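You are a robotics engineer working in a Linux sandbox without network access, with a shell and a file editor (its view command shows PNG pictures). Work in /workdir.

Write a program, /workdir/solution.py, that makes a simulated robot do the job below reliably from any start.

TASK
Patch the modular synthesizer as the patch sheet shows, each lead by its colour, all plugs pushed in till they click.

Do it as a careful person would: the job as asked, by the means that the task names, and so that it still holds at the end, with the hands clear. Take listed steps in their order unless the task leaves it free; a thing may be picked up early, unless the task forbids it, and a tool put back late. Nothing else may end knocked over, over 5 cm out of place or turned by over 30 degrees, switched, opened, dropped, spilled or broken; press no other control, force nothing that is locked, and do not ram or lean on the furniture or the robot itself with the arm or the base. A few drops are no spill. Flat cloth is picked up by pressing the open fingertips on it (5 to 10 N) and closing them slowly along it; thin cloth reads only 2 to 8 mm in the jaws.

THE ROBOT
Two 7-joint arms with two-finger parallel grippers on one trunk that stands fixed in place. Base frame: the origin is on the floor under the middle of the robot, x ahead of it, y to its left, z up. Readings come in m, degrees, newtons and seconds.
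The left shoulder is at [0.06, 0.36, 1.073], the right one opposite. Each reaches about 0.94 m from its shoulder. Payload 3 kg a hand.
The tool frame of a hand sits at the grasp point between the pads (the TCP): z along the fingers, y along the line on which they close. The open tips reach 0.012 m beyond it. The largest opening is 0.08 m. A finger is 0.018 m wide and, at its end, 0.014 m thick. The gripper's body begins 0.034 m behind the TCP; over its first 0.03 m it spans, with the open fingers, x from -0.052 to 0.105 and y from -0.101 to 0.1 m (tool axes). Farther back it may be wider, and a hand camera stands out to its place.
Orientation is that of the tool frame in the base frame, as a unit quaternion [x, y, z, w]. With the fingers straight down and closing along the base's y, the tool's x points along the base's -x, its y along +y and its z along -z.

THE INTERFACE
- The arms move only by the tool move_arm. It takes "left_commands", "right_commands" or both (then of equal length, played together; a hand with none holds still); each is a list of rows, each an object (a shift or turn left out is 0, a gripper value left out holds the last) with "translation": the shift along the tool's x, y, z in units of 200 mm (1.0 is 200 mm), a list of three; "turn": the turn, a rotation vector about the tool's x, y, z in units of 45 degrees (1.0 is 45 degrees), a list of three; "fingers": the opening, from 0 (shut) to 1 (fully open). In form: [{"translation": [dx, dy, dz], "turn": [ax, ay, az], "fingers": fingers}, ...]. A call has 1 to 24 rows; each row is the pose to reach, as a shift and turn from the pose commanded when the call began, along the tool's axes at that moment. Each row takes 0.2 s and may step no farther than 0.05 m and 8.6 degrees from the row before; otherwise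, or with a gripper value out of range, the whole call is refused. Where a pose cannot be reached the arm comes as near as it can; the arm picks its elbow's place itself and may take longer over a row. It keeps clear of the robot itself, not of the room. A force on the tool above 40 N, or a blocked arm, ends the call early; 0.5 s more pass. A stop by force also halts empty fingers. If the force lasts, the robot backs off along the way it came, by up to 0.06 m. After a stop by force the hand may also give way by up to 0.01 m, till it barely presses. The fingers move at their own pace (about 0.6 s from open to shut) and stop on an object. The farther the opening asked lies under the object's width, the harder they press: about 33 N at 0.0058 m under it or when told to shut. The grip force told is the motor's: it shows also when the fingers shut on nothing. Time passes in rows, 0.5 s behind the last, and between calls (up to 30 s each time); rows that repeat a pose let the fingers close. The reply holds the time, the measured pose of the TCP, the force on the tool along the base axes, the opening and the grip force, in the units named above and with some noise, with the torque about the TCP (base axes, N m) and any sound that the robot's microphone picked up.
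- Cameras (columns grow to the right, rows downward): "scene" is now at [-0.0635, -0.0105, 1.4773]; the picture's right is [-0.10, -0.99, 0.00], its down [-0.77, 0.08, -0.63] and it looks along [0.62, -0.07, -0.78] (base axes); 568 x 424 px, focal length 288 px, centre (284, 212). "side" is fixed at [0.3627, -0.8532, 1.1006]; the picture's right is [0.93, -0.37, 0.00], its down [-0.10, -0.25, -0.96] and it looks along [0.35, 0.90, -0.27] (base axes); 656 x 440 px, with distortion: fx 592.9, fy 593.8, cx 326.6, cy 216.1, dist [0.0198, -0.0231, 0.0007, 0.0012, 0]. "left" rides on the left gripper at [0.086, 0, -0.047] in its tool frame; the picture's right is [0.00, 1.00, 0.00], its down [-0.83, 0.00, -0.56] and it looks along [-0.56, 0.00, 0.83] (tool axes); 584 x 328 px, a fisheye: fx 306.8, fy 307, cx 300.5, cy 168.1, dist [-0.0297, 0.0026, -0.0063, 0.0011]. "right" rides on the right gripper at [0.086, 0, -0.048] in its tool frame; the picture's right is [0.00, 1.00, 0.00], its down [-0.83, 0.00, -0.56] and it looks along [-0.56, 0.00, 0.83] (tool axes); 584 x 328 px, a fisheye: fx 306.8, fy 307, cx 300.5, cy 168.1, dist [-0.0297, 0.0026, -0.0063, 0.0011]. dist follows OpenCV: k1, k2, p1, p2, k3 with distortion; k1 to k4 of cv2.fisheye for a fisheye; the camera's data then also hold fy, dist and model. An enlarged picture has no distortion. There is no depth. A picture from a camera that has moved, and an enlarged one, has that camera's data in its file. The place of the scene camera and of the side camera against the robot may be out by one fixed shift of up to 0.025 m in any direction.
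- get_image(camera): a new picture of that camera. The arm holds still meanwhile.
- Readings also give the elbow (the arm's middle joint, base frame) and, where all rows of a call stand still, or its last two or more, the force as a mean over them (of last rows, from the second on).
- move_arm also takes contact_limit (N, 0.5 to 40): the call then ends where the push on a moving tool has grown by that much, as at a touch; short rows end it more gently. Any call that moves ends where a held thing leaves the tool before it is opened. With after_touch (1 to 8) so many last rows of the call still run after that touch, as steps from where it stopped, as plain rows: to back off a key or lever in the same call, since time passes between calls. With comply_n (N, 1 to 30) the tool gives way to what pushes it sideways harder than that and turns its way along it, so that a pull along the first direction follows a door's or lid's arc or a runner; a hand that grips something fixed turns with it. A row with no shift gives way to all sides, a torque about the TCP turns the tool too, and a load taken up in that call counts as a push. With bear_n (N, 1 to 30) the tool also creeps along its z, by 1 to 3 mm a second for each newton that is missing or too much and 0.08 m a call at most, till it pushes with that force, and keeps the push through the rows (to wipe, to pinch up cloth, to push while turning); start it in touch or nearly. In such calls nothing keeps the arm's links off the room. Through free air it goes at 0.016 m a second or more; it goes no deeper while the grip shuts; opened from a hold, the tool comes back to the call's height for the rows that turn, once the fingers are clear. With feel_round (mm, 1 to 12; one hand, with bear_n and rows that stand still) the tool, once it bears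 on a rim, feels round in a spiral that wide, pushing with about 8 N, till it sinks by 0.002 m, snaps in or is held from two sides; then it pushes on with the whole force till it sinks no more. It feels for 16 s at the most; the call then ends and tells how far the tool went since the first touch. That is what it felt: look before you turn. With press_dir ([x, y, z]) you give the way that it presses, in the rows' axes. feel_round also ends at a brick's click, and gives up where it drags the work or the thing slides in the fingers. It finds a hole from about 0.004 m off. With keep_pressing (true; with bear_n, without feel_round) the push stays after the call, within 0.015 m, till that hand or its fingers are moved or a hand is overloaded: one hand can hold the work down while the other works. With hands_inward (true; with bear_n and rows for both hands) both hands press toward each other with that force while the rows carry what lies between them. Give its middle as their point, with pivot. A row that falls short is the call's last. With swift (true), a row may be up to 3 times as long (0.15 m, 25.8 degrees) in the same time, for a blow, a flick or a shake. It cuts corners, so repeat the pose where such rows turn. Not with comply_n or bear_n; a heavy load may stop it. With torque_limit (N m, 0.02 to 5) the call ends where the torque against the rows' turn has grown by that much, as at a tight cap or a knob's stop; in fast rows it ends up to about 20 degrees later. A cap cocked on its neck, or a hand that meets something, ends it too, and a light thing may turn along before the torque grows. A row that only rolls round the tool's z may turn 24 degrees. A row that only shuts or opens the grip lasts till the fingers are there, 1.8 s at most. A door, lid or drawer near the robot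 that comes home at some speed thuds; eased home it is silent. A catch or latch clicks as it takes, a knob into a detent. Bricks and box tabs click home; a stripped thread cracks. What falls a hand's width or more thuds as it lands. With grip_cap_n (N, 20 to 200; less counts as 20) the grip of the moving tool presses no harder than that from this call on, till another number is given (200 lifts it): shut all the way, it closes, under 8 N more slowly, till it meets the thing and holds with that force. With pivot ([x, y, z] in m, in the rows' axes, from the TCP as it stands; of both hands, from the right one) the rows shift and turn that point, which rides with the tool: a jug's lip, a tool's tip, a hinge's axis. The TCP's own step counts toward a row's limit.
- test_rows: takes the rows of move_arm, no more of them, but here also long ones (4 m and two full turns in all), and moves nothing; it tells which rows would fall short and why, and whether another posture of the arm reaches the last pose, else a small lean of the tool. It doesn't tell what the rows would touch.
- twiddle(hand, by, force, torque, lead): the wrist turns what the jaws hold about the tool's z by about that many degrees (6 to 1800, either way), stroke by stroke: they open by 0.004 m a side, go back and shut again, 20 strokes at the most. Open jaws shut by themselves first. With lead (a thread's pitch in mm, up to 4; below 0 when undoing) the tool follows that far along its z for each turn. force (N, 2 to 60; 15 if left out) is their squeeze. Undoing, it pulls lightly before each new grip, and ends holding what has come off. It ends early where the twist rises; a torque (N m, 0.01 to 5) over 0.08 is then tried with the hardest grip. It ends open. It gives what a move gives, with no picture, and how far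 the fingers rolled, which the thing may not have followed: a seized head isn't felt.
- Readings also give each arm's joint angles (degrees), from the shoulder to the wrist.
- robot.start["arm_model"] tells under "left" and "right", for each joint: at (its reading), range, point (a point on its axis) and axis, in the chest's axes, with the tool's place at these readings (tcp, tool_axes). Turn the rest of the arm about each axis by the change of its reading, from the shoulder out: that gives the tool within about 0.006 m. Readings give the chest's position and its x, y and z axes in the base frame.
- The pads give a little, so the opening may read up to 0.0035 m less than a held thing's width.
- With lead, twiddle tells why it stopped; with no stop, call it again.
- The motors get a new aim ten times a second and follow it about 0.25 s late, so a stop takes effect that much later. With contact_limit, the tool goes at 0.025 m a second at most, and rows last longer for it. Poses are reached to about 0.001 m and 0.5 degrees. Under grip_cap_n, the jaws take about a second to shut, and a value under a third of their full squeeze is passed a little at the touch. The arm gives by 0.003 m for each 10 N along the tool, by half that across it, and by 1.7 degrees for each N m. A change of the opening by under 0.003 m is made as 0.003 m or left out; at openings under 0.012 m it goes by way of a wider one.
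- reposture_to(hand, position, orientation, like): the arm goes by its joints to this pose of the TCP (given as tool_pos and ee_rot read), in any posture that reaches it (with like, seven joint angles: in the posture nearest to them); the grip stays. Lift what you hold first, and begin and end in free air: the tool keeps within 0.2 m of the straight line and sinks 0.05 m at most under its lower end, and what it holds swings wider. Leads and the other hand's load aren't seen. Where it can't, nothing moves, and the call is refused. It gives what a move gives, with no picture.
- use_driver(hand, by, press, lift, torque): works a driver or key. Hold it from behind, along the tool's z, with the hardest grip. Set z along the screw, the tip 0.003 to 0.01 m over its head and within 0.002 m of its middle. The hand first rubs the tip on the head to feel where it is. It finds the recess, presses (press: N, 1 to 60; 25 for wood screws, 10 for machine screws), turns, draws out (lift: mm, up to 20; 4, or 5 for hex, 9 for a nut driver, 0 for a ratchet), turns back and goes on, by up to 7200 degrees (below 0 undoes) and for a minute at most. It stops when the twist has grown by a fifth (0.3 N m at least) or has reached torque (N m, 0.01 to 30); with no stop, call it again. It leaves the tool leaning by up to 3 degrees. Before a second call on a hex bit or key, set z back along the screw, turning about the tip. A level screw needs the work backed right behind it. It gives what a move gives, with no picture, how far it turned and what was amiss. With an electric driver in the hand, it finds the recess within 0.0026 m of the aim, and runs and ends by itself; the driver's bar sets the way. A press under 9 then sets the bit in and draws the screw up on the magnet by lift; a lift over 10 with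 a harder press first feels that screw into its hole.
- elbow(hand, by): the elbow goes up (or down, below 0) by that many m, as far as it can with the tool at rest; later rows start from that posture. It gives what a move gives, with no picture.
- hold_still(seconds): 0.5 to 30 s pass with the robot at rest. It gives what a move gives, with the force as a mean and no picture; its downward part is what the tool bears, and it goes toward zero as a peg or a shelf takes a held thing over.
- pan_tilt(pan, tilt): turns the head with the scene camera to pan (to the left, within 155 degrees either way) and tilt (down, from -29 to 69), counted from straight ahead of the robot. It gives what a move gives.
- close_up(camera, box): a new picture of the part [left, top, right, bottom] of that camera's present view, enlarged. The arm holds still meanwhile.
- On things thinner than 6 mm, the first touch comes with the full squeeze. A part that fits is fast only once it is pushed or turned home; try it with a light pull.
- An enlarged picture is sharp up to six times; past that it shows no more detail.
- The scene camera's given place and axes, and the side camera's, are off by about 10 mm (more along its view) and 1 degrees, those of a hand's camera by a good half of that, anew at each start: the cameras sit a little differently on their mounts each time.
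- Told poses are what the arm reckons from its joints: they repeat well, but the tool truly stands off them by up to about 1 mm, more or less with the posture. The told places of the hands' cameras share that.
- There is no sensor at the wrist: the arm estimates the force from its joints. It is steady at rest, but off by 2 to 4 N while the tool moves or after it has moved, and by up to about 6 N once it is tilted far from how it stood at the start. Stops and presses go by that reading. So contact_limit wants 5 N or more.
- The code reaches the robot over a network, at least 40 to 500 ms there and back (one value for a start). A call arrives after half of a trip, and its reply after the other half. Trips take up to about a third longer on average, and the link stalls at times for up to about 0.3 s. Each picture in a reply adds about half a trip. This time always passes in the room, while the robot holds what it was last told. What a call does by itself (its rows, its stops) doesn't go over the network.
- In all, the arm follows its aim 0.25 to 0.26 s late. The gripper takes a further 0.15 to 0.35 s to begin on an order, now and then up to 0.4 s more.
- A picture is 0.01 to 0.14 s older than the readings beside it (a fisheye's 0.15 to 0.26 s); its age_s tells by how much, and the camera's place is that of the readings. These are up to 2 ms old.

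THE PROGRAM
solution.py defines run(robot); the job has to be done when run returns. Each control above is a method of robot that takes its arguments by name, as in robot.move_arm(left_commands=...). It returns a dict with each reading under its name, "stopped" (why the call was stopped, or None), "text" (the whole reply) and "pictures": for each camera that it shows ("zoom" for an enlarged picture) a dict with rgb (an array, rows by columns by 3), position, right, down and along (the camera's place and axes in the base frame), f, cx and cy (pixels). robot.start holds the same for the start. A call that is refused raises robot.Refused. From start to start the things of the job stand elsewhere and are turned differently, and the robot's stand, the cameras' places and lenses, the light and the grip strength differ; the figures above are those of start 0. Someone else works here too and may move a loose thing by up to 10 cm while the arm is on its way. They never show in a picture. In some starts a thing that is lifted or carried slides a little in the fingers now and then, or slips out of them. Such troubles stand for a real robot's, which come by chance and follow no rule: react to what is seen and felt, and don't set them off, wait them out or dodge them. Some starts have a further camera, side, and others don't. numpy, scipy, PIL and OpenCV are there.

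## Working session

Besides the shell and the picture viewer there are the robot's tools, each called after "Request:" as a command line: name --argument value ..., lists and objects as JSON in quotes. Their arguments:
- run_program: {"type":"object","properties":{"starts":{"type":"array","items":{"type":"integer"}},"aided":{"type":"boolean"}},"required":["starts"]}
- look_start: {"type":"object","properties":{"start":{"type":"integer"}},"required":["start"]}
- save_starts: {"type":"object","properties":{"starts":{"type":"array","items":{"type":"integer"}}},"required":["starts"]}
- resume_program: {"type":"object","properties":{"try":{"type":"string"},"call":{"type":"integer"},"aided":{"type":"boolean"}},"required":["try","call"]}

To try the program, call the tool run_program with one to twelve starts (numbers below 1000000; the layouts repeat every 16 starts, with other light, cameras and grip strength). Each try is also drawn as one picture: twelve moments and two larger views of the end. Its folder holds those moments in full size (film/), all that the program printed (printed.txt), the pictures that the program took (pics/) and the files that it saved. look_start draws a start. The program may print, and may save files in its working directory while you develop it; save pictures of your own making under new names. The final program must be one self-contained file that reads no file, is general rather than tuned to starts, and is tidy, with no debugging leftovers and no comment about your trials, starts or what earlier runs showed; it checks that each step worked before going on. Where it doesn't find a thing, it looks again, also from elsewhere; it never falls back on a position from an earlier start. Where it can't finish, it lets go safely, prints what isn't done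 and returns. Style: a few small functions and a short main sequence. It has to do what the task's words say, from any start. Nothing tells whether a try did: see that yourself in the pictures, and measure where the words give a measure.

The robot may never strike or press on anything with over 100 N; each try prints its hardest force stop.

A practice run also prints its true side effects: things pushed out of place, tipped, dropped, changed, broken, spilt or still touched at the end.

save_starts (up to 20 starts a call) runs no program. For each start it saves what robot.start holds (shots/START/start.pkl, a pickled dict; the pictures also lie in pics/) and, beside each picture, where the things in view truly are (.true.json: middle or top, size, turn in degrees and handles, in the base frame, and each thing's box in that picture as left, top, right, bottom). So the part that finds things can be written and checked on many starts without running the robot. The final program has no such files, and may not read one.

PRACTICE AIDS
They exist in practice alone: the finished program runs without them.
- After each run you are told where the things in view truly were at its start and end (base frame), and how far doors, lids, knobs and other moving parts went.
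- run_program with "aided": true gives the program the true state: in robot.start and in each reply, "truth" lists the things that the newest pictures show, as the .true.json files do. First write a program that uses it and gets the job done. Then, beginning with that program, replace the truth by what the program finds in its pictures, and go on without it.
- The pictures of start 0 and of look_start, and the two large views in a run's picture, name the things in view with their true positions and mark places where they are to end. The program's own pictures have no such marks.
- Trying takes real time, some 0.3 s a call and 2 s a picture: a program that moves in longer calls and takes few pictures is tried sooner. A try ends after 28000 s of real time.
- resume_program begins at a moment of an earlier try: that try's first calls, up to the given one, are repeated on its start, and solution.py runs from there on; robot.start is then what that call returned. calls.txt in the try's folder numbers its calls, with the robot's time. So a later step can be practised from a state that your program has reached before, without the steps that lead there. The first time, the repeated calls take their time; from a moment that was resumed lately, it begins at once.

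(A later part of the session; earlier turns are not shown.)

```bash
cd /workdir; cat p/c_job.py
```

```text
# ---------------------------------------------------------------- the bench

def box_points(low, high, spacing=0.012):
    axes = [np.linspace(a, b, int(np.ceil((b - a) / spacing)) + 1) for a, b in zip(low, high)]
    return np.stack(np.meshgrid(*axes), -1).reshape(-1, 3)


# Points that fill the hand, in the tool frame: fingers, palm, wrist, a box on its back, camera.
FINGERS = box_points([-0.009, -0.025, -0.035], [0.009, 0.025, 0.012])
HAND = np.vstack([box_points([-0.016, -0.1, -0.05], [0.016, 0.1, -0.036]),
                  box_points([-0.028, -0.103, -0.1], [0.028, 0.103, -0.055]),
                  box_points([-0.05, -0.05, -0.25], [0.05, 0.05, -0.11], 0.03),
                  box_points([-0.052, -0.016, -0.064], [-0.034, 0.016, -0.034]),
                  box_points([0.076, -0.014, -0.074], [0.108, 0.014, -0.04])])


class Bench:
    """What is known of the synthesizer, the sheet and the plugs that are in."""

    def __init__(self, robot):
        readings = dict(robot.start)
        self.hands = [Arm(robot, name, readings) for name in ('left', 'right')]
        self.panel = self.sheet = self.patch = None
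        self.plugged = {}  # for each jack with a plug, how far that stands above its seat
        self.litter = np.zeros((0, 3))

    @property
    def level(self):
        return self.panel.origin[2] + CASE[0, 2]

    @property
    def free_jacks(self):
        return [name for name in JACKS if name not in self.plugged]

    @property
    def ahead(self):
        """The place along the panel that lies straight ahead of the robot."""
        return self.panel.local([0.62, 0, 0])[0]

    def open_ends(self, colour):
        return [name for name in self.patch[colour] if self.plugged.get(name, np.inf) >= SEATED]

    def other(self, hand):
        return self.hands[hand is self.hands[0]]

    def nearer(self, x):
        """The hand on whose side a place along the panel lies."""
        return self.hands[int(x > self.ahead)]

    def facing(self, yaw=0, tilt=0):
        """Tool angles, with the yaw counted from square to the panel."""
        return np.array([self.panel.heading + 90 + yaw, tilt, 0])

    def obstacles(self):
        """Boxes (pose, low corner, high corner): case, knobs, sheet and seated plugs."""
        boxes = [(self.panel, *CASE), (self.panel, [-0.01, 0.03, 0], [0.39, 0.05, 0.016]),
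                 (self.sheet, [-0.005, 0, -0.03], [*(SHEET_SIZE + 0.005), 0.005])]
        return boxes + [(self.panel, JACKS[name] - [0.007, 0.007, 0], JACKS[name] + [0.007, 0.007, 0.045])
                        for name in self.plugged]

    def clearance(self, points):
        """The least distance of the points from the obstacles (below 0 inside one)."""
        gaps = []
        for pose, low, high in self.obstacles():
            local = pose.local(points)
            beyond = np.maximum(low - local, local - high)
            gaps.append((np.linalg.norm(np.maximum(beyond, 0), axis=1) + np.minimum(beyond.max(1), 0)).min())
        return min(gaps)

    def without_obstacles(self, view, image, first=0):
        """The image blacked out where the obstacles show."""
        image = image.copy()
        for pose, low, high in self.obstacles()[first:]:
            pixels = view.project(pose(box_points(low, high, 0.05)))
            cv2.fillConvexPoly(image, cv2.convexHull(np.int32(np.clip(pixels, -3000, 3000))), 0)
        return image

    def loose_plugs(self, view, colour):
        """Scores and rough poses of the plugs of a colour that lie on the bench, best first."""
        return spot_plugs(view, self.without_obstacles(view, tint(view.rgb, colour)),
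                          self.panel.nudged([0, 0, CASE[0, 2] + PLUG_RADIUS]), [-0.5, -0.3], [0.88, 0.22])

    def clutter(self, view, colours=COLOURS, plug=None):
        """Points on top of the leads that lie on the bench, but for one plug."""
        tints = self.without_obstacles(view, tint(view.rgb, *colours))
        if plug:
            half = PLUG_RADIUS + 0.014 * np.linalg.norm(view.pose.origin - plug.origin)
            own = view.project(plug(box_points([-0.04, -half, -0.006], [0.004, half, 0.006])))
            cv2.fillConvexPoly(tints, cv2.convexHull(np.int32(own)), 0)
        plane, low, step = self.panel.nudged([0, 0, CASE[0, 2] + 0.004]), np.array([-0.5, -0.3]), 0.0015
        mask = np.uint8(view.flatten(plane, low, [0.88, 0.22], step, tints) > 0.5)
        thick = cv2.morphologyEx(mask, cv2.MORPH_OPEN, np.ones((5, 5)))
        return plane(np.c_[low + step * np.c_[columns, rows], 0.007 * thick[rows, columns]])

    def free_spot(self, places):
        """Of some places along the panel, the earliest with little lying in front of it."""
        points = self.panel.local(self.litter)
        weights = np.where(points[:, 2] > CASE[0, 2] + 0.008, 4, 1)
        costs = [weights @ np.exp(-np.sum(((points[:, :2] - [x, -0.155]) / [0.032, 0.04]) ** 2, 1))
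                 + 250 * max(0, abs(x - self.ahead) - 0.2) + 2 * rank for rank, x in enumerate(places)]
        return places[np.argmin(costs)]


def locate_panel(bench):
    """Looks from more and more places until the synthesizer shows; gives its rough pose."""
    for ahead, aside in ((0.55, 0.2), (0.48, 0.3), (0.6, 0.16)):
        found = []
        for hand in bench.hands:
            hand.move([ahead, aside * hand.side, 1.06], [0, 10, 0], opening=0, pause=1)
            hand.gains = hand.gains * white_balance(hand.look())
            found.append(find_panel(hand.look()))
        score, panel = max(found, key=lambda item: item[0])
        if score > 0.6:
            return panel
    raise Trouble('the synthesizer was not found')


def calibration_pictures(bench, farther):
    """Enlarged pictures of the jacks from several sides, and one view of the sheet, by each hand."""
    pictures, sheet_views = [], []
    for index, hand in enumerate(bench.hands):
        bench.other(hand).park()
        hand.mount, x = np.zeros(6), np.clip(bench.ahead - 0.11 * hand.side, 0.05, 0.33)
        hand.move(bench.panel([(x + 0.19) / 2, -0.15 - farther, 0.2 + farther]), bench.facing(0, 35), pause=1)
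        sheet_views.append(hand.look())
        middle = bench.panel([x, -0.018, 0])
        for yaw, tilt, distance in ((0, 28, 0.16), (-35, 5, 0.2), (20, 0, 0.17), (70, 25, 0.17)):
            if any(hand.aim(middle, bench.facing(yaw * side, tilt), distance + farther) for side in (hand.side, -hand.side)):
                pictures.append((index, hand.zoom(middle, 125)))
    return pictures, sheet_views


def survey(bench):
    """Finds the synthesizer, calibrates both hand cameras on its jacks and reads the sheet."""
    for farther in (0, 0.02, 0.04):
        bench.panel = locate_panel(bench)
        pictures, sheet_views = calibration_pictures(bench, farther)
        mounts, bench.panel, counts, errors = calibrate(pictures, bench.panel)
        log('calibration', mounts.ravel(), bench.panel.origin, bench.panel.heading, counts, np.percentile(np.abs(errors), [50, 90, 100]))
        if len(counts) < 6 or sorted(counts)[1] < 3 or np.percentile(np.abs(errors), 85) > 0.7 + 10 * farther:
            continue
        for hand, mount in zip(bench.hands, mounts):
            hand.mount = mount
        for view, mount in zip(sheet_views, mounts):
            bench.sheet, bench.patch = read_sheet(view.mounted(mount), bench.panel)
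            if bench.patch:
                return
    raise Trouble('the jacks or the patch sheet did not show well enough')


def apart(panel, other):
    ends = [[0, 0, 0], [0.38, 0, 0]]
    return np.linalg.norm((panel(ends) - other(ends))[:, :2], axis=1).max()


def track_panel(bench):
    """Measures the synthesizer's pose anew, as it may have been moved."""
    rough, pictures = locate_panel(bench), []
    if apart(rough, bench.panel) > 0.012:
        bench.panel = Pose([*rough.origin[:2], bench.panel.origin[2]], rough.axes)
    for index, hand in enumerate(bench.hands):
        bench.other(hand).park()
        middle = bench.panel([0.19 - 0.13 * hand.side, -0.018, 0])
        if hand.aim(middle, bench.facing(0, 10), 0.24):
            pictures.append((index, hand.zoom(middle, 120)))
    _, panel, counts, errors = calibrate(pictures, bench.panel, bench.free_jacks, leeway=0.002)
    log('note tracked', round(apart(panel, bench.panel), 4), counts, np.abs(errors).max().round(2))
    if sum(counts) > 2 and np.percentile(np.abs(errors), 90) < 1.5 and apart(panel, bench.panel) > 0.003:
        bench.panel = panel


# ---------------------------------------------------------------- a plug in the fingers

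def in_fingers(shoulder, lean):
    """A plug's pose in the tool frame, its pin leaning from the fingers toward the camera."""
    return Pose([shoulder[0], 0, shoulder[2]], Rotation.from_euler('y', lean - 90, degrees=True).as_matrix())


def lean_of(held):
    return np.degrees(np.arctan2(held.axes[0, 0], held.axes[2, 0]))


# The grip for plugging in: the lean lets the cable out past the palm.
PLUGGING_GRIP = in_fingers([0.0096, 0, 0.0193], 25)


def upright(bench, held, tip, yaw=0):
    """The tool pose that holds the plug upright with its tip at a place (panel frame)."""
    angles = bench.facing(yaw, lean_of(held))
    return bench.panel(tip) - frame(angles) @ held([PIN, 0, 0]), angles


def check_hold(hand):
    if not 0.008 < hand.width < 0.0128:
        raise Trouble('the plug is not in the fingers')


def carry(hand, stops, step=0.03, **options):
    if not hand.follow(stops, step=step, pause=2, **options):
        raise Trouble('the plug did not get there')
    check_hold(hand)


def clear_of_fingers(points, eye):
    """Which points (tool frame) the fingers do not hide from an eye."""
    rays = points + np.linspace(0, 0.3, 12)[:, None, None] * (eye - points)
    return ~np.any((np.abs(rays[..., 0]) < 0.01) & (np.abs(rays[..., 1]) < 0.021) & (rays[..., 2] < 0.013), 0)


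def fit_held(views, colour, held, width, pin_shows=True):
    """One view only follows a slide along the plug; two give the whole pose."""
    across = unit(np.cross(held.axes[:, 0], [0, 1, 0]))
    leeway = 1 if len(views) == 1 else 6

    def expected(plug):
        shift = plug.origin - held.origin
        thickness = np.ptp(plug(PLUG_PARTS[0][:24])[:, 1])
        return np.r_[shift / 0.004, shift @ across / 0.0005 / leeway, plug([-0.014, 0, 0])[1] / 0.001, plug.axes[1, 0] / 0.03,
                     (lean_of(plug) - lean_of(held)) / 1.5 / leeway, (thickness - 0.0007 - width) / 0.0003]

    def shows(points, eye):
        return clear_of_fingers(points, eye) & (pin_shows | (np.linalg.norm(held.local(points)[:, 1:], axis=1) > 0.003))

    rolls = (0, -0.45, 0.45) if len(views) > 1 else (0,)
    fits = [fit_plug(views, colour, held.nudged([0, 0, 0], [roll, 0, 0]), expected, shows) for roll in rolls]
    return max(fits, key=lambda fit: fit[1])


def measure_held(hand, colour, held, helper=None, pin_shows=True):
    """The held plug's pose in the tool frame, as this hand's camera and the helper's show it."""
    tool, views = hand.tool, []
    for looker, half in ((hand, 50), (helper, 40))[:2 if helper else 1]:
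        view = looker.zoom(tool(held([0.002, 0, 0])), half)
        views.append(View(view.rgb, Pose(tool.local(view.pose.origin), tool.axes.T @ view.pose.axes), view.data))
    if not helper:  # the camera's told place in the tool frame varies with the posture
        held = Pose(held.origin + np.clip(views[0].pose.origin - hand.lens, -0.0015, 0.0015), held.axes)
    hand.lens = views[0].pose.origin
    plug, quality = fit_held(views, colour, held, min(hand.width, hand.thickness), pin_shows)
    dump('held', views, colour, held, min(hand.width, hand.thickness), plug)
    show('held', views, plug, quality, plug.origin * 1000, lean_of(plug), plug([PIN, 0, 0]) * 1000, hand.width, plug.out * 1000)
    return plug


# ---------------------------------------------------------------- picking up

def strain(hand, position, angles):
    """A cost that grows as the arm nears its full stretch."""
    stretch = hand.stretch(position, angles)
    return 60 * max(0, stretch - 0.6) + 40 * (stretch > 0.695)


def jack_strain(bench, hand, name):
    return strain(hand, *upright(bench, PLUGGING_GRIP, JACKS[name] + [0, 0.03, 0]))


def grasps(bench, hand, plug, clutter):
    """Costs and poses (position, angles) in which the hand can take a lying plug."""
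    pitch = np.degrees(np.arcsin(plug.axes[2, 0]))
    yaw = (plug.heading * hand.side - 180 + 215) % 360 - 215
    clutter = clutter[np.linalg.norm(clutter - plug.origin, axis=1) < 0.05]
    found = []
    for (tilt, tilt_cost), roll, skew, along in product(((-15, 0), (-28, 1), (-2, 1.5), (-40, 3), (10, 4)), (0, -9, 9, -17, 17),
                                                        (0, -12, 12, -24, 24), (0.0125, 0.017, 0.008)):
        angles = np.array([(yaw + skew) * hand.side, tilt - np.clip(pitch, -15, 15), roll])
        axes, middle = frame(angles), plug([-along, 0, 0])
        position = middle - axes @ [0, 0, 0.0065]
        position[2] = max(bench.level + 0.001, middle[2] - PLUG_RADIUS) - (FINGERS * [1, 0.85, 1] @ axes.T)[:, 2].min()
        if hand.stretch(position, angles) > 0.705:
            continue
        under = Pose(position, axes).local(clutter)
        under = under[(np.abs(under[:, 0]) < 0.0105) & (np.abs(under[:, 1]) < 0.026)]
        lift = max(0, 0.0125 - np.sort(np.r_[under[:, 2], [1] * 4])[3])
        position = position - lift * axes[:, 2]
        body, shallow = Pose(position, axes)(HAND), max(0, (middle - position) @ axes[:, 2] - 0.009)
        room = min(bench.clearance(body), body[:, 2].min() - bench.level,
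                   bench.clearance(Pose(position + 0.008 * UP, axes)(FINGERS)) + 0.003)
        cost = (tilt_cost + (roll / 7) ** 2 + (skew / 10) ** 2 + abs(along - 0.0125) * 400 + max(0, 0.012 - room) * 400
                + max(0, yaw + skew - 105) / 6 + max(0, -40 - yaw - skew) / 20 + min(strain(hand, position, angles), 8)
                + lift * 500 + shallow * 1000 + 20 * (shallow > 0.004))
        if room > 0.003:
            found.append((cost, position, angles))
    return sorted(found, key=lambda item: item[0])


def choose_grasp(bench, hands, view, plugs, name):
    """The cheapest way (hand, plug, position, angles) to take one of the plugs for a jack."""
    options = []
    for rank, plug in enumerate(plugs):
        clutter = bench.clutter(view, plug=plug)
        options += [(cost + 0.5 * rank + jack_strain(bench, hand, name), hand, plug, position, angles)
                    for hand in hands for cost, position, angles in grasps(bench, hand, plug, clutter)[:10]]
    for cost, hand, plug, position, angles in sorted(options, key=lambda item: item[0]):
        bench.other(hand).park()
        if hand.reaches([(position + 0.12 * UP, angles), (position, angles)]):
            log('grasp', round(cost, 1), hand.name, position, angles.round())
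            return hand, plug, position, angles
< truncated lines 300-394 >
...get there')
    held = measure_held(hand, colour, held, helper)
    helper.move(station - 0.06 * inward, pause=1)
    plug = Pose(hand.tool(held.origin), hand.tool.axes @ held.axes)
    helper.move(plug([0.009, 0, 0]) - 0.007 * inward, step=0.02)
    if not 0.001 < helper.grip(0) < 0.005:
        raise Trouble('the other hand missed the pin')
    hand.grip(0.022)
    angles = hand.angles + [0, lean_of(PLUGGING_GRIP) - lean_of(held), 0]
    hand.move(plug.origin - frame(angles) @ PLUGGING_GRIP.origin, angles, pivot=np.array([0, 0, 0.006]), pause=1)
    hand.grip(0)
    peek(bench, 'regrip')
    check_hold(hand)
    helper.grip(0.022)
    helper.follow([(station - 0.06 * inward, None), (vantage, None)], pause=2)
    plug = Pose(hand.tool.local(plug.origin), hand.tool.axes.T @ plug.axes)
    held = measure_held(hand, colour, plug, helper)
    helper.park()
    carry(hand, [(hand.position - 0.02 * frame(hand.angles)[:, 2], bench.facing(60 * hand.side, -10))], 0.02)
    return held


def bring_first(bench, hand, colour, held, jack):
    """Brings a lead's first plug over its jack, the other laid in front; gives the grip and the side it lies on."""
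    offsets = np.outer([0.06, 0.075, 0.045, 0.09, 0.105], [1, -1]).ravel()
    spot = bench.free_spot(jack[0] + offsets * np.sign(bench.ahead - jack[0]))
    side = np.sign(spot - jack[0])
    log('spot', spot - jack[0])
    carry(hand, [(hand.position + 0.15 * UP, None),
                 (bench.panel([bench.panel.local(hand.position)[0], -0.17, 0.28]), bench.facing(75 * hand.side, -25))])
    held = regrip(bench, hand, colour, held, bench.panel([np.clip(jack[0], bench.ahead - 0.1, bench.ahead + 0.1), -0.19, 0.28]))
    spot += 0.35 * (spot - jack[0])
    tips = [[spot, -0.25, 0.27], [spot, -0.25, 0.19], jack + [0.02 * side, -0.06, 0.1], jack + [0, 0, 0.04]]
    carry(hand, [upright(bench, held, tip, yaw * side) for tip, yaw in zip(tips, (0, 0, -25, -25))], 0.02)
    return held, -25 * side


def bring_second(bench, hand, colour, held, jack, anchor):
    """Brings a lead's second plug over its jack, the slack laid behind.

    A plug that lay on the far side of the first goes round behind that, or its cable would wind round it.
    """
    way = np.sign(jack[0] - anchor[0])
    far_side = (bench.panel.local(hand.position)[0] - anchor[0]) * way < 0
    log('far', far_side)
    aside = np.clip(0.3 * (bench.ahead - anchor[0]) * hand.side - 0.015, 0.03, 0.07) * hand.side
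    carry(hand, [(hand.position + 0.1 * UP, None)])
    held = regrip(bench, hand, colour, held, bench.panel([anchor[0] + aside, -0.15, 0.12]))
    stops = [upright(bench, held, anchor + [-0.015 * way, y, 0.13], 35 * way) for y in (-0.06, 0.025)]
    if not far_side or hand.stretch(*stops[1]) > 0.7:
        log('note unreachable') if far_side else None
        stops = [upright(bench, held, jack + [0, -0.05, 0.12])]
    carry(hand, stops + [upright(bench, held, jack + tip) for tip in ([0, 0.05, 0.12], [0, 0.045, 0.05], [0, 0, 0.04])], 0.02)
    return held, 0


# ---------------------------------------------------------------- plugging in

def sight_jack(bench, hand, name):
    """The jack's place (panel frame) as this hand's camera sees it and its neighbours from close by."""
    view = hand.zoom(bench.panel(JACKS[name]), 110)
    spotted = spot_jacks(view, bench.panel, 0.004, bench.free_jacks)
    shift = least_squares(lambda x: np.r_[jack_errors(view, bench.panel.nudged(x), spotted).ravel(), x / [0.01, 0.01, 0.003]],
                          np.zeros(3), x_scale=0.001, loss='cauchy', f_scale=0.2).x
    log('jack', name, name in spotted, len(spotted), shift * 1000)
    return JACKS[name] + shift


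def sweep(bench, hand, held, jack, yaw, way):
    """Draws the pin across the jack to push a cable off it."""
    def stop(distance, height):
        for share in (1, 0.8, 0.6, 0.4):
            position, angles = upright(bench, held, jack + [*np.multiply(way, distance * share), height], yaw)
            if bench.clearance(Pose(position, frame(angles))(FINGERS * [1, 0.8, 1])) > 0:
                break
        return position, angles

    carry(hand, [stop(-0.018, 0.05), stop(-0.018, 0.012)], 0.02)
    carry(hand, [stop(-0.018, 0.001), stop(0.006, 0.001), stop(0.009, -0.0005), stop(0.018, -0.0005),
                 stop(0.012, 0.006), stop(0, 0.006)], 0.004)
    peek(bench, 'swept', True)


def find_hole(bench, hand, colour, held, jack, yaw):
    """Pokes round the jack till the pin sinks; gives the grip and the tool's place for the tip at the hole's mouth."""
    bias = np.median(hand.misses, 0) if hand.misses else np.zeros(3)
    for across, back in ((0, 0), (0, -1.5), (0, 1.5), (0, -3), (1.3, -0.7), (-1.3, -0.7), (1.3, 0.9), (-1.3, 0.9), (0, 3)):
        held = measure_held(hand, colour, held)
        turned = Pose.level(jack, yaw)
        mouth, angles = upright(bench, held, turned(bias + np.array([across, back, 0]) / 1000), yaw)
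        hand.move(mouth + 0.003 * UP, angles, step=0.02, pause=1)
        for push, least in ((0.005, 0.0012), (0.009, 0.0042)):
            hand.move(mouth - push * UP, step=0.003, pressing=True)
            tip = turned.local(bench.panel.local(hand.tool(held([PIN, 0, 0]))))
            log('poke', across, back, tip * 1000, hand.force)
            if -tip[2] < least:
                break
        else:
            hand.misses.append(tip * [1, 1, 0])
            return held, np.r_[hand.tool.origin[:2], mouth[2]]
        hand.move(mouth + 0.012 * UP, pause=1)
        check_hold(hand)
    return held, None


def push_home(bench, hand, colour, held, jack, mouth):
    """Pushes till the plug clicks and stays seated when let go; between pushes it may align itself in the hole."""
    slant = -0.15 * unit((mouth - hand.shoulder) * [1, 1, 0]) - UP  # the arm gives up and outward
    hand.clicked = False
    for beyond in (0.012, 0.014, 0.017):
        hand.follow([(mouth - 0.01 * UP, None), (mouth - 0.01 * UP + beyond * slant, None)], step=0.003, pressing=True)
        log('push', hand.clicked, bench.panel.axes.T @ (hand.tool.origin - mouth) * 1000, hand.force)
        hand.move(hand.tool.origin - 0.0005 * UP, pressing=True, pause=1)
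        if hand.clicked:
            hand.grip(0.018)
        shoulder = hand.tool(measure_held(hand, colour, held, pin_shows=False).origin)
        gap = (bench.panel.local(shoulder) - jack)[2]
        log('gap', round(gap * 1000, 1), hand.force)
        if hand.clicked and gap < 0.0012:
            return True
        if not hand.clicked and gap > 0.009:
            break
        hand.grip(0.016)
        hand.move(hand.position + np.clip(shoulder - hand.tool(held.origin), 0, 0.008)[2] * UP)
        hand.grip(0)
        check_hold(hand)
        mouth = np.r_[hand.tool.origin[:2], mouth[2]]
    return False


def insert(bench, hand, colour, held, name, yaw):
    """Seats the plug that hovers over the jack; where a cable lies in the way, sweeps it off."""
    aside = np.sign(yaw) or hand.side
    for way, turn in ((None, yaw), ((0, 1), 1.5 * yaw), ((aside, 0), -30 * aside), ((0, -1), 30 * aside)):
        if not hand.move(*upright(bench, held, JACKS[name] + [0, 0, 0.04], turn), step=0.02, pause=2):
            continue
        jack = sight_jack(bench, hand, name)
        if way:
            log('note sweep', way, turn)
            held = measure_held(hand, colour, held)
            sweep(bench, hand, held, jack, turn, way)
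        held, mouth = find_hole(bench, hand, colour, held, jack, turn)
        if mouth is not None and push_home(bench, hand, colour, held, jack, mouth):
            bench.plugged[name] = 0
            return hand.withdraw([(hand.position - 0.04 * frame(hand.angles)[:, 2], None),
                                  (hand.position + bench.panel.axes @ [0, -0.04, 0.11], None)])
        carry(hand, [(hand.position + 0.03 * UP, None)], 0.005)
        if mouth is None and way:
            break
    raise Trouble('the plug did not go in')


# ---------------------------------------------------------------- checking and recovering

def review(bench, colours):
    """Looks at these leads' jacks from up to three sides and notes which are empty and how high the plugs stand."""
    wanted = {name: colour for colour in colours for name in bench.patch[colour]}
    heights = {}
    for yaw, name in product((0, 35, -35), sorted(wanted, key=lambda name: JACKS[name][0])):
        if not SEATED <= heights.get(name, SEATED) < np.inf:
            continue
        hand, point = bench.nearer(JACKS[name][0]), bench.panel(JACKS[name] + [0.02, 0, 0.008])
        bench.other(hand).park()
        if hand.position[2] < bench.level + 0.15 or np.linalg.norm(hand.position - point) > 0.25:
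            hand.move(point + bench.panel.axes @ [0, -0.1, 0.18], bench.facing(0, 20), opening=0)
        if hand.aim(point, bench.facing(yaw, 20), 0.23):
            view = hand.zoom(point, 80)
            found = {other: standing_height(view, bench.panel(JACKS[other]), wanted[other])
                     for other in wanted if view.sees(bench.panel(JACKS[other]), 40)}
            found.update(dict.fromkeys(spot_jacks(view, bench.panel, 0.002, wanted), np.inf))
            dump('inspect', [view], bench.panel, dict(wanted)); _save('inspect', view.rgb)
            log('inspect', _count[0], name, yaw, {k: v and round(v * 1000, 1) for k, v in found.items()})
            heights.update({other: min(height, heights.get(other, np.inf))
                            for other, height in found.items() if height is not None})
    bench.plugged = {name: height for name, height in {**bench.plugged, **heights}.items() if height < np.inf}
    log('note unseen', set(wanted) - set(heights)) if set(wanted) - set(heights) else None


def unplug(bench, colour, name):
    """Pulls out the plug that stands in a jack; gives the hand and the plug's pose in it."""
    hand = bench.nearer(JACKS[name][0])
    position, angles = upright(bench, PLUGGING_GRIP, JACKS[name] + [0, 0, bench.plugged[name] - PIN])
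    bench.other(hand).park()
    hand.move(position + bench.panel.axes @ [0, -0.04, 0.13], angles, opening=0.021)
    if not hand.follow([(position - 0.04 * frame(angles)[:, 2], None), (position, None)], step=0.02, contact_limit=9):
        raise Trouble('the fingers landed on something')
    hand.grip(0)
    check_hold(hand)
    del bench.plugged[name]
    carry(hand, [(hand.position + 0.035 * UP, None)], 0.003)
    return hand, measure_held(hand, colour, PLUGGING_GRIP)


def let_go(bench, near):
    """Lays down what a hand holds in front of the synthesizer and takes both hands away."""
    holders = sorted((hand for hand in bench.hands if 0.001 < hand.width < 0.016), key=lambda hand: hand.width)[-1:]
    for hand in sorted(bench.hands, key=lambda hand: hand in holders):
        if hand in holders and hand.position[2] > bench.level + 0.03:
            spot = bench.panel([bench.free_spot(near + np.array([0, 0.03, -0.03, 0.06, -0.06])), -0.16, CASE[0, 2] + 0.03])
            hand.follow([(hand.position + 0.04 * UP, None), (spot + 0.15 * UP, bench.facing(0, -15)), (spot, None)],
                        step=0.02, contact_limit=12)
            hand.grip(0.06)
        if np.linalg.norm(hand.position - hand.home) > 0.01:
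            hand.grip(max(hand.width, 0.021))
            back = hand.position - 0.06 * frame(hand.angles)[:, 2]
            if abs(hand.angles[1]) > 50:
                hand.withdraw([(back, None)])
            else:
                hand.withdraw([(back, None), (np.r_[back[:2], max(back[2], 1.0)], None), (hand.home, [0, 0, 0])])
            hand.park()


def plug_in(bench, colour, afresh):
    """Plugs in one more end of a lead; `afresh` pulls out the end that is in, to lay the other anew."""
    for name in bench.open_ends(colour):
        if name in bench.plugged:
            log('===== high', colour, name, bench.plugged[name])
            hand, held = unplug(bench, colour, name)
            return insert(bench, hand, colour, held, name, 0)
    first, second = sorted(bench.patch[colour], key=lambda name: (name not in bench.plugged, -abs(JACKS[name][0] - 0.17)))
    anchored = first in bench.plugged and not afresh
    name = second if anchored else first
    log('=====', colour, name, int(afresh), bench.hands[0].robot.hold_still(seconds=0.5)['time']); keep(bench)
    if first in bench.plugged and afresh:
        hand, held = unplug(bench, colour, first)
    else:
        hand, held = pick_up(bench, colour, name, JACKS[first][0] if anchored else 0.19 + 0.22 * np.sign(JACKS[first][0] - 0.2))
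    if jack_strain(bench, hand, name) > 20:
        carry(hand, [(hand.position + 0.1 * UP, None)])
        raise Trouble('the lead has to go over to the other hand')
    if anchored:
        held, yaw = bring_second(bench, hand, colour, held, JACKS[name], JACKS[first])
    else:
        held, yaw = bring_first(bench, hand, colour, held, JACKS[name])
    insert(bench, hand, colour, held, name, yaw)


def patch_lead(bench, colour, faults):
    """Plugs in both ends of a lead; after a trouble, lets go, looks at what is in and tries again."""
    troubles, afresh = 0, False
    while troubles < 5 and bench.open_ends(colour):
        try:
            plug_in(bench, colour, afresh)
            afresh = False
        except faults as trouble:
            log('TROUBLE', trouble)
            peek(bench, 'trouble', True)
            troubles, afresh = troubles + 1, isinstance(trouble, OutOfReach)
            anchors = [JACKS[name][0] for name in bench.patch[colour] if name in bench.plugged]
            let_go(bench, np.clip(bench.ahead, anchors[0] - 0.04, anchors[0] + 0.04) if anchors else bench.ahead)
            with suppress(*faults):
                track_panel(bench)
                review(bench, [colour])


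def patch_all(bench, faults):
    """Back row first and from the middle outward, so that no lead covers a jack still needed."""
    def rank(colour):
        first, second = (JACKS[name] for name in bench.patch[colour])
        return -first[1] - second[1], abs(first[0] + second[0] - CASE[:, 0].sum())

    order = sorted(bench.patch, key=rank)[:LIMIT]
    for _ in range(3):
        for colour in order:
            patch_lead(bench, colour, faults)
        snapshot(bench)
        log('===== review all 0 0')
        review(bench, order)
        if not any(map(bench.open_ends, order)):
            break


def run(robot):
    bench, faults = start(robot), (Trouble, robot.Refused)
    try:
        if not RESUME: survey(bench)
        patch_all(bench, faults)
    except faults as trouble:
        print('Stopped:', trouble)
        with suppress(*faults):
            let_go(bench, bench.ahead if bench.panel else 0)
    for hand in bench.hands:
        hand.grip(0.08)
        hand.park()
    snapshot(bench)
    left = [f'{colour} to {name}' for colour in bench.patch or {} for name in bench.open_ends(colour)]
    print('Not done: ' + (', '.join(left) or 'the whole patch') if left or not bench.patch else 'All plugs are in.')
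```

```bash
cd /workdir; cat p/b_arm.py; cat p/dbg.py
```

```text
# ---------------------------------------------------------------- the arms

HOME_JOINTS = [5, -15, 0, 135, 0, 60, 5]
SIDEWAYS_JOINTS = [10, 35, 0, 108, 100, 80, -145]


class Arm:
    """One arm with its camera. `position` and `angles` are the pose last commanded."""

    def __init__(self, robot, name, readings):
        self.robot, self.name, self.reply = robot, name, readings
        self.side = 1 if name == 'left' else -1
        self.shoulder = np.array([0.06, 0.36 * self.side, 1.073])
        self.home = np.array([0.48, 0.3 * self.side, 1.06])
        self.mount, self.gains, self.angles = np.zeros(6), 1, np.zeros(3)
        self.misses, self.clicked, self.thickness = [], False, 0
        self.adopt_measured()
        self.first_view = View.of(robot.start['pictures'][name])
        camera = self.first_view.pose
        self.camera = Pose(self.tool.local(camera.origin), self.tool.axes.T @ camera.axes)
        self.lens = self.camera.origin

    @property
    def tool(self):
        return Pose(self.reply[self.name + '_tool_pos'],
                    Rotation.from_quat(self.reply[self.name + '_ee_rot']).as_matrix())

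    @property
    def width(self):
        return self.reply[self.name + '_width']

    @property
    def force(self):
        return np.array(self.reply[self.name + '_contact_force'])

    @property
    def twist(self):
        """How far the tool is turned from the pose commanded."""
        return np.degrees(Rotation.from_matrix(self.tool.axes.T @ frame(self.angles)).magnitude())

    def adopt_measured(self):
        turn = Rotation.from_matrix(self.tool.axes @ frame([0, 0, 0]))
        angles = turn.as_euler('ZYX', degrees=True) * [1, -1, -1]
        if abs(self.angles[1]) > 85 and self.twist < 5:
            angles = self.angles.copy()
        angles[0] += 360 * np.round((self.angles[0] - angles[0]) / 360)
        self.position, self.angles = self.tool.origin, angles

    def path(self, stops, step, pivot):
        """Poses, one per row, through the stops; `pivot` (tool frame) goes straight."""
        position, angles, poses = self.position, self.angles, []
        for goal, goal_angles in stops:
            goal_angles = angles if goal_angles is None else np.array(goal_angles, float)
            start, end = position + frame(angles) @ pivot, goal + frame(goal_angles) @ pivot
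            count = max(1, np.linalg.norm(goal - position) / step, np.linalg.norm(goal_angles - angles) / 7.5)
            for part in np.linspace(0, 1, int(np.ceil(count)) + 1)[1:]:
                between = angles + (goal_angles - angles) * part
                poses.append((start + (end - start) * part - frame(between) @ pivot, between))
            position, angles = np.array(goal, float), goal_angles
        return poses

    def rows(self, poses, **extra):
        axes = frame(self.angles)
        return [{'translation': (axes.T @ (position - self.position) / 0.2).tolist(),
                 'turn': (Rotation.from_matrix(axes.T @ frame(angles)).as_rotvec(degrees=True) / 45).tolist(),
                 **extra} for position, angles in poses]

    def send(self, rows, **options):
        """Plays rows; False if the arm was stopped or could not reach one."""
        self.reply.update(self.robot.move_arm(**{self.name + '_commands': rows}, **options))
        self.clicked |= 'snap' in self.reply['text']
        if self.reply['stopped'] or 'out of reach' in self.reply['text']:
            self.adopt_measured()
            return False
        return True

    def follow(self, stops, step=0.04, pause=0, opening=None, pivot=np.zeros(3), pressing=False, **options):
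        """Moves through (position, angles) stops; False if the arm was stopped or fell short."""
        poses = self.path(stops, step, pivot)
        poses += poses[-1:] * pause
        extra = {} if opening is None else {'fingers': opening / 0.08}
        for first in range(0, len(poses), 24):
            batch = poses[first:first + 24]
            rows = self.rows(batch, **extra)
            self.position, self.angles = batch[-1]
            if not self.send(rows, **options):
                return False
            lag = np.linalg.norm(self.tool.origin - self.position)
            if lag > (0.03 if pressing else 0.01) or self.twist > 4:
                self.adopt_measured()
                return False
            if not pressing:
                self.position = self.position + (0.6 if lag < 0.002 else 1) * (self.tool.origin - self.position)
        return True

    def move(self, position, angles=None, **options):
        return self.follow([(np.asarray(position, float), angles)], **options)

    def grip(self, opening):
        self.send([{'fingers': opening / 0.08}])
        if opening == 0:
            self.thickness = self.width
        return self.width

    def look(self):
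        picture = self.robot.get_image(camera=self.name)['pictures'][self.name]
        return View.of(picture, self.gains).mounted(self.mount)

    def zoom(self, point, half):
        """An enlarged picture, `half` pixels of the whole view to each side of a point."""
        camera = Pose(self.tool(self.camera.origin), self.tool.axes @ self.camera.axes)
        whole = View(self.first_view.rgb, camera, self.first_view.data).mounted(self.mount)
        if not whole.sees(point):
            raise Trouble('the camera does not point there')
        middle = np.clip(whole.project(point), half, np.array(whole.rgb.shape[1::-1]) - half).astype(int)
        reply = self.robot.close_up(camera=self.name, box=np.r_[middle - half, middle + half].tolist())
        return View.of(reply['pictures']['zoom'], self.gains).mounted(self.mount)

    def aim(self, point, angles, distance):
        """Puts the point in the middle of the camera's view, if the arm reaches there with ease."""
        position = point - frame(angles) @ (LENS + distance * GAZE)
        return self.stretch(position, angles) < 0.685 and self.move(position, angles, pause=2)

    def stretch(self, position, angles):
        """How far the wrist would be from the shoulder; the arm is straight at 0.72."""
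        fingers = frame(angles)[:, 2]
        arm = position - 0.21 * fingers - self.shoulder
        return np.hypot(arm @ fingers, np.linalg.norm(np.cross(arm, fingers)) - 0.088)

    def reaches(self, stops):
        """Whether the arm can go through the stops from where it is."""
        poses = self.path(stops, 0.2, np.zeros(3))
        picked = poses[:-1][::max(1, len(poses) // 8)] + poses[-1:]
        return 'every row is in reach' in self.robot.test_rows(**{self.name + '_commands': self.rows(picked)})['text']

    def reposture(self, position, angles, joints):
        """Goes by the joints, so that the elbow stays in; only for an empty hand in free air."""
        self.reply.update(self.robot.reposture_to(hand=self.name, position=np.asarray(position).tolist(), like=joints,
                                                  orientation=Rotation.from_matrix(frame(angles)).as_quat().tolist()))
        self.position, self.angles = np.array(position, float), np.array(angles, float)
        if self.reply['stopped'] or np.linalg.norm(self.tool.origin - position) > 0.003:
            self.adopt_measured()

    def transit(self, position, angles):
        """Goes up, then there in the usual posture, from which a long run of rows lets the elbow stray."""
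        if self.position[2] < 0.98:
            self.move([*self.position[:2], 1.0])
        try:
            self.reposture(position, angles, HOME_JOINTS)
        except self.robot.Refused:
            self.move(position, angles)

    def park(self):
        """Goes out of the other arm's way."""
        if np.linalg.norm(self.position - self.home) > 0.01:
            self.transit(self.home, [0, 0, 0])

    def withdraw(self, stops):
        """Goes gently with an empty hand; where a lead hangs on it, goes back and twists out of it."""
        start = self.position
        for turn in (50, -50, 80, -80):
            if self.follow(stops, contact_limit=9) or not self.reply['stopped']:
                return
            back = start + 0.06 * UP
            self.follow([(back, self.angles + [turn * self.side, 0, 0]), (back, self.angles)], opening=0.08)
        raise Trouble('a lead hangs on the hand')


_log=open('log.txt','w')
def log(*a):
    print(*a,file=_log,flush=True)
def _brief(r, n):
    extra=[l for l in r['text'].split('\n') if not l.startswith(('left_','right_','chest','head','time','left joints','right joints'))]
    return '%s t=%.1f at %s F %s w %s q %s el %s %s'%(n,r['time'],r[n+'_tool_pos'],r[n+'_contact_force'],r[n+'_width'],np.round(r[n+'_joint angles']).astype(int).tolist(),np.round(r[n+'_elbow'],2).tolist(),extra or '')
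_follow=Arm.follow
def _f(self,*a,**k):
    ok=_follow(self,*a,**k); log('   ','ok ' if ok else 'BAD',_brief(self.reply,self.name),np.round(self.angles).tolist()); return ok
Arm.follow=_f
_send=Arm.send
def _s(self,rows,**k):
    ok=_send(self,rows,**k)
    if 'translation' not in rows[0]: log('   ','ok ' if ok else 'BAD',_brief(self.reply,self.name),'grip' if 'fingers' in rows[0] else 'revolve')
    return ok
Arm.send=_s
_bench=[]
np.set_printoptions(precision=4,suppress=True,linewidth=200)
LIMIT=7
PEEK=()
_count=[0]
def _save(kind,im):
    _count[0]+=1
    cv2.imwrite('d%03d_%s.jpg'%(_count[0],kind),np.uint8(np.clip(im,0,1)*255)[...,::-1])
def overlay(views,plug):
    ims=[]
    for i,view in enumerate(views):
        im=view.rgb.copy(); pts,n,parts=outline(view,plug,7)
        for q in view.project(plug(pts))+i*plug.out*view.data['f']/view.pose.local(plug.origin)[2]:
            cv2.circle(im,(int(round(q[0]*16)),int(round(q[1]*16))),14,(0,1,1),-1,cv2.LINE_8,4)
        ims.append(cv2.resize(im,(480,480),interpolation=cv2.INTER_AREA))
    return np.hstack(ims)
def dump(kind,views,*rest):
    import pickle
    plain=lambda o:(o.origin,o.axes) if isinstance(o,Pose) else o
    pickle.dump(([(np.uint8(np.clip(v.rgb,0,1)*255),plain(v.pose),{k:x for k,x in v.data.items() if k!='rgb'}) for v in views],[plain(r) for r in rest]),open('k%03d_%s.pkl'%(_count[0]+1,kind),'wb'))
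def show(kind,views,plug,*info):
    _save(kind+'2'*(len(views)>1),overlay(views,plug))
    log('show',_count[0],kind,*[np.round(i,4 if np.ndim(i)==0 and i<0.02 else 3 if np.max(np.abs(i))<2 else 1) for i in info])
def _scene(bench,kind,centre,hw,hh):
    r=bench.hands[0].robot
    v=View.of(r.start['pictures']['scene']); q=v.project(bench.panel(centre)); s=v.data['f']/288
    box=[max(0,int(q[0]-hw*s)),max(0,int(q[1]-hh*s)),int(q[0]+hw*s),int(q[1]+hh*s)]
    _save(kind,r.close_up(camera='scene',box=box)['pictures']['zoom']['rgb']/255); log('scene',_count[0],kind)
def peek(bench,kind,force=False):
    if force or kind in PEEK:
        _scene(bench or _bench[0],kind,[0.19,-0.1,0.06],130,90)
def snapshot(bench):
    for h in bench.hands: h.park()
    _scene(bench,'snap',[0.19,-0.06,0],115,65)
RESUME=None
def keep(bench):
    _bench[:]=[bench]
    P=lambda p:(p.origin.tolist(),p.axes.tolist())
    log('state',repr(dict(panel=P(bench.panel),sheet=P(bench.sheet),patch=bench.patch,seated=bench.plugged,
        hands=[(h.mount.tolist(),np.ravel(h.gains).tolist(),[m.tolist() for m in h.misses]) for h in bench.hands])))
def start(robot):
    if not RESUME:
        return Bench(robot)
    pics={n:robot.get_image(camera=n)['pictures'][n] for n in ('left','right','scene')}
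    robot.start.update(robot.hold_still(seconds=0.5)); robot.start['pictures']=pics
    bench=Bench(robot); bench.panel=Pose(*RESUME['panel']); bench.sheet=Pose(*RESUME['sheet']); bench.patch=RESUME['patch']; bench.plugged={k:0 if isinstance(v,str) else v for k,v in RESUME['seated'].items()}
    for h,(m,g,mi) in zip(bench.hands,RESUME['hands']):
        h.mount=np.array(m); h.gains=np.array(g); h.misses=[np.array(x) for x in mi]
    return bench
```

```bash
cd /workdir; sed -n 296,400p p/c_job.py
```

```text
        bench.other(hand).park()
        if hand.reaches([(position + 0.12 * UP, angles), (position, angles)]):
            log('grasp', round(cost, 1), hand.name, position, angles.round())
            return hand, plug, position, angles
    raise OutOfReach('there is no way to take the plug')


def search(bench, colour, near):
    """Looks from above, first near a place along the panel; yields views and the loose plugs in them."""
    side = bench.nearer(near).side
    for x, y in ((near, -0.16), (bench.ahead - 0.33 * side, -0.1), (bench.ahead + 0.33 * side, -0.1), (bench.ahead, -0.2)):
        hand = bench.nearer(x)
        bench.other(hand).park()
        hand.transit(bench.panel([x, y, 0.22]), bench.facing(0, 3))
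        hand.move(hand.position, opening=0, pause=1)
        view = hand.look()
        score, seen = find_panel(view)
        if score > 0.6 and apart(seen, bench.panel) > 0.018:
            track_panel(bench)
        dump('search', [view], colour, bench.panel, bench.sheet, dict(bench.plugged))
        plugs = bench.loose_plugs(view, colour)
        log('search', colour, [(round(float(s), 2), bench.panel.local(p.origin).round(3).tolist(), round(p.heading)) for s, p in plugs[:4]])
        if plugs and plugs[0][0] > 0.72:
            bench.litter = bench.clutter(view, set(COLOURS) - {colour})
            yield view, [plug for score, plug in plugs[:2] if score > max(0.72, plugs[0][0] - 0.15)]


def measure_lying(views, colour, guess):
    """A lying plug's pose and the quality of the fit; its squarish barrel may lie on a corner."""
    def expected(plug):
        return [(plug([-0.012, 0, 0])[2] - guess([-0.012, 0, 0])[2]) / 0.006, plug.axes[2, 0] / 0.15, plug.axes[2, 1]]

    fits = [fit_plug(views, colour, guess.nudged([0, 0, 0], [roll, 0, 0]), expected) for roll in (0, 0.6)]
    return max(fits, key=lambda fit: fit[1])


def look_closely(bench, hand, colour, plug, position, angles):
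    """The plug's pose from two views on the way down to it, and the last view."""
    views = []
    for height, aside in ((0.13, 0.04), (0.07, 0)):
        above = position + height * UP + aside * frame(angles)[:, 1] * np.sign(frame(angles)[:, 1] @ (hand.shoulder - position))
        if not hand.move(above, angles, opening=0.02, pause=2):
            raise OutOfReach('the way to the plug is blocked')
        views.append(hand.zoom(plug([-0.01, 0, 0]), 75))
        if len(views) == 1:
            plug = next((seen for _, seen in bench.loose_plugs(views[0], colour)
                         if np.linalg.norm(seen.origin - plug.origin) < 0.03), plug)
        plug, quality = measure_lying(views, colour, plug)
        show('pick', views[-1:], plug, quality, bench.panel.local(plug.origin), plug.heading, plug.axes[2])
    dump('pick', views, colour, bench.panel, bench.sheet, dict(bench.plugged), plug)
    if quality < 0.35:
        raise OutOfReach('the plug is not where it was seen')
    return plug, views[1]


def take(bench, hand, plug, position, angles):
    """Takes a plug by its barrel, pin toward the camera; gives its pose in the tool frame."""
    hand.follow([(position + 0.07 * UP, angles), (position + 0.014 * UP, angles)], step=0.03, pause=1)
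    if not hand.move(position, step=0.004, contact_limit=8):
        hand.move(hand.position + 0.0015 * UP)
    log('short by', hand.tool.origin[2] - position[2])
    if hand.tool.origin[2] - position[2] > 0.0065:
        raise Trouble('the fingers landed on something')
    hand.grip(0)
    check_hold(hand)
    pin = hand.tool.axes.T @ plug.axes[:, 0]
    return in_fingers(hand.tool.local(plug.origin), np.degrees(np.arctan2(pin[0], pin[2])))


def pick_up(bench, colour, name, near):
    """Finds and takes a loose plug of the colour for a jack; gives the hand and the plug's pose in it."""
    for view, plugs in search(bench, colour, near):
        hand = None
        try:
            hand, plug, position, angles = choose_grasp(bench, bench.hands, view, plugs, name)
            plug, view = look_closely(bench, hand, colour, plug, position, angles)
            return hand, take(bench, *choose_grasp(bench, [hand], view, [plug], name))
        except OutOfReach as trouble:
            log('note', trouble)
            if hand:
                hand.park()
    raise OutOfReach(f'no loose {colour} plug can be taken')


# ---------------------------------------------------------------- regripping

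def regrip(bench, hand, colour, held, station):
    """Lets the other hand hold the pin while this one takes the barrel along its fingers."""
    helper, rise = bench.other(hand), 15
    angles = bench.facing(90 * hand.side, lean_of(held) - 90 - rise)
    carry(hand, [(station - frame(angles) @ held.origin, angles)])
    peek(bench, 'station')
    sideways = bench.facing(90 * hand.side, 90)
    inward = frame(sideways)[:, 2]
    vantage = station - 0.12 * inward + bench.panel.axes @ [0, -0.1, 0.035]
    waiting = np.r_[vantage[:2], max(vantage[2], bench.level + 0.25)]
    helper.reposture(waiting, sideways, SIDEWAYS_JOINTS)
    if not helper.move(vantage, opening=0.022, pause=1):
        raise Trouble('the other hand did not get there')
    held = measure_held(hand, colour, held, helper)
    helper.move(station - 0.06 * inward, pause=1)
    plug = Pose(hand.tool(held.origin), hand.tool.axes @ held.axes)
    helper.move(plug([0.009, 0, 0]) - 0.007 * inward, step=0.02)
    if not 0.001 < helper.grip(0) < 0.005:
        raise Trouble('the other hand missed the pin')
```

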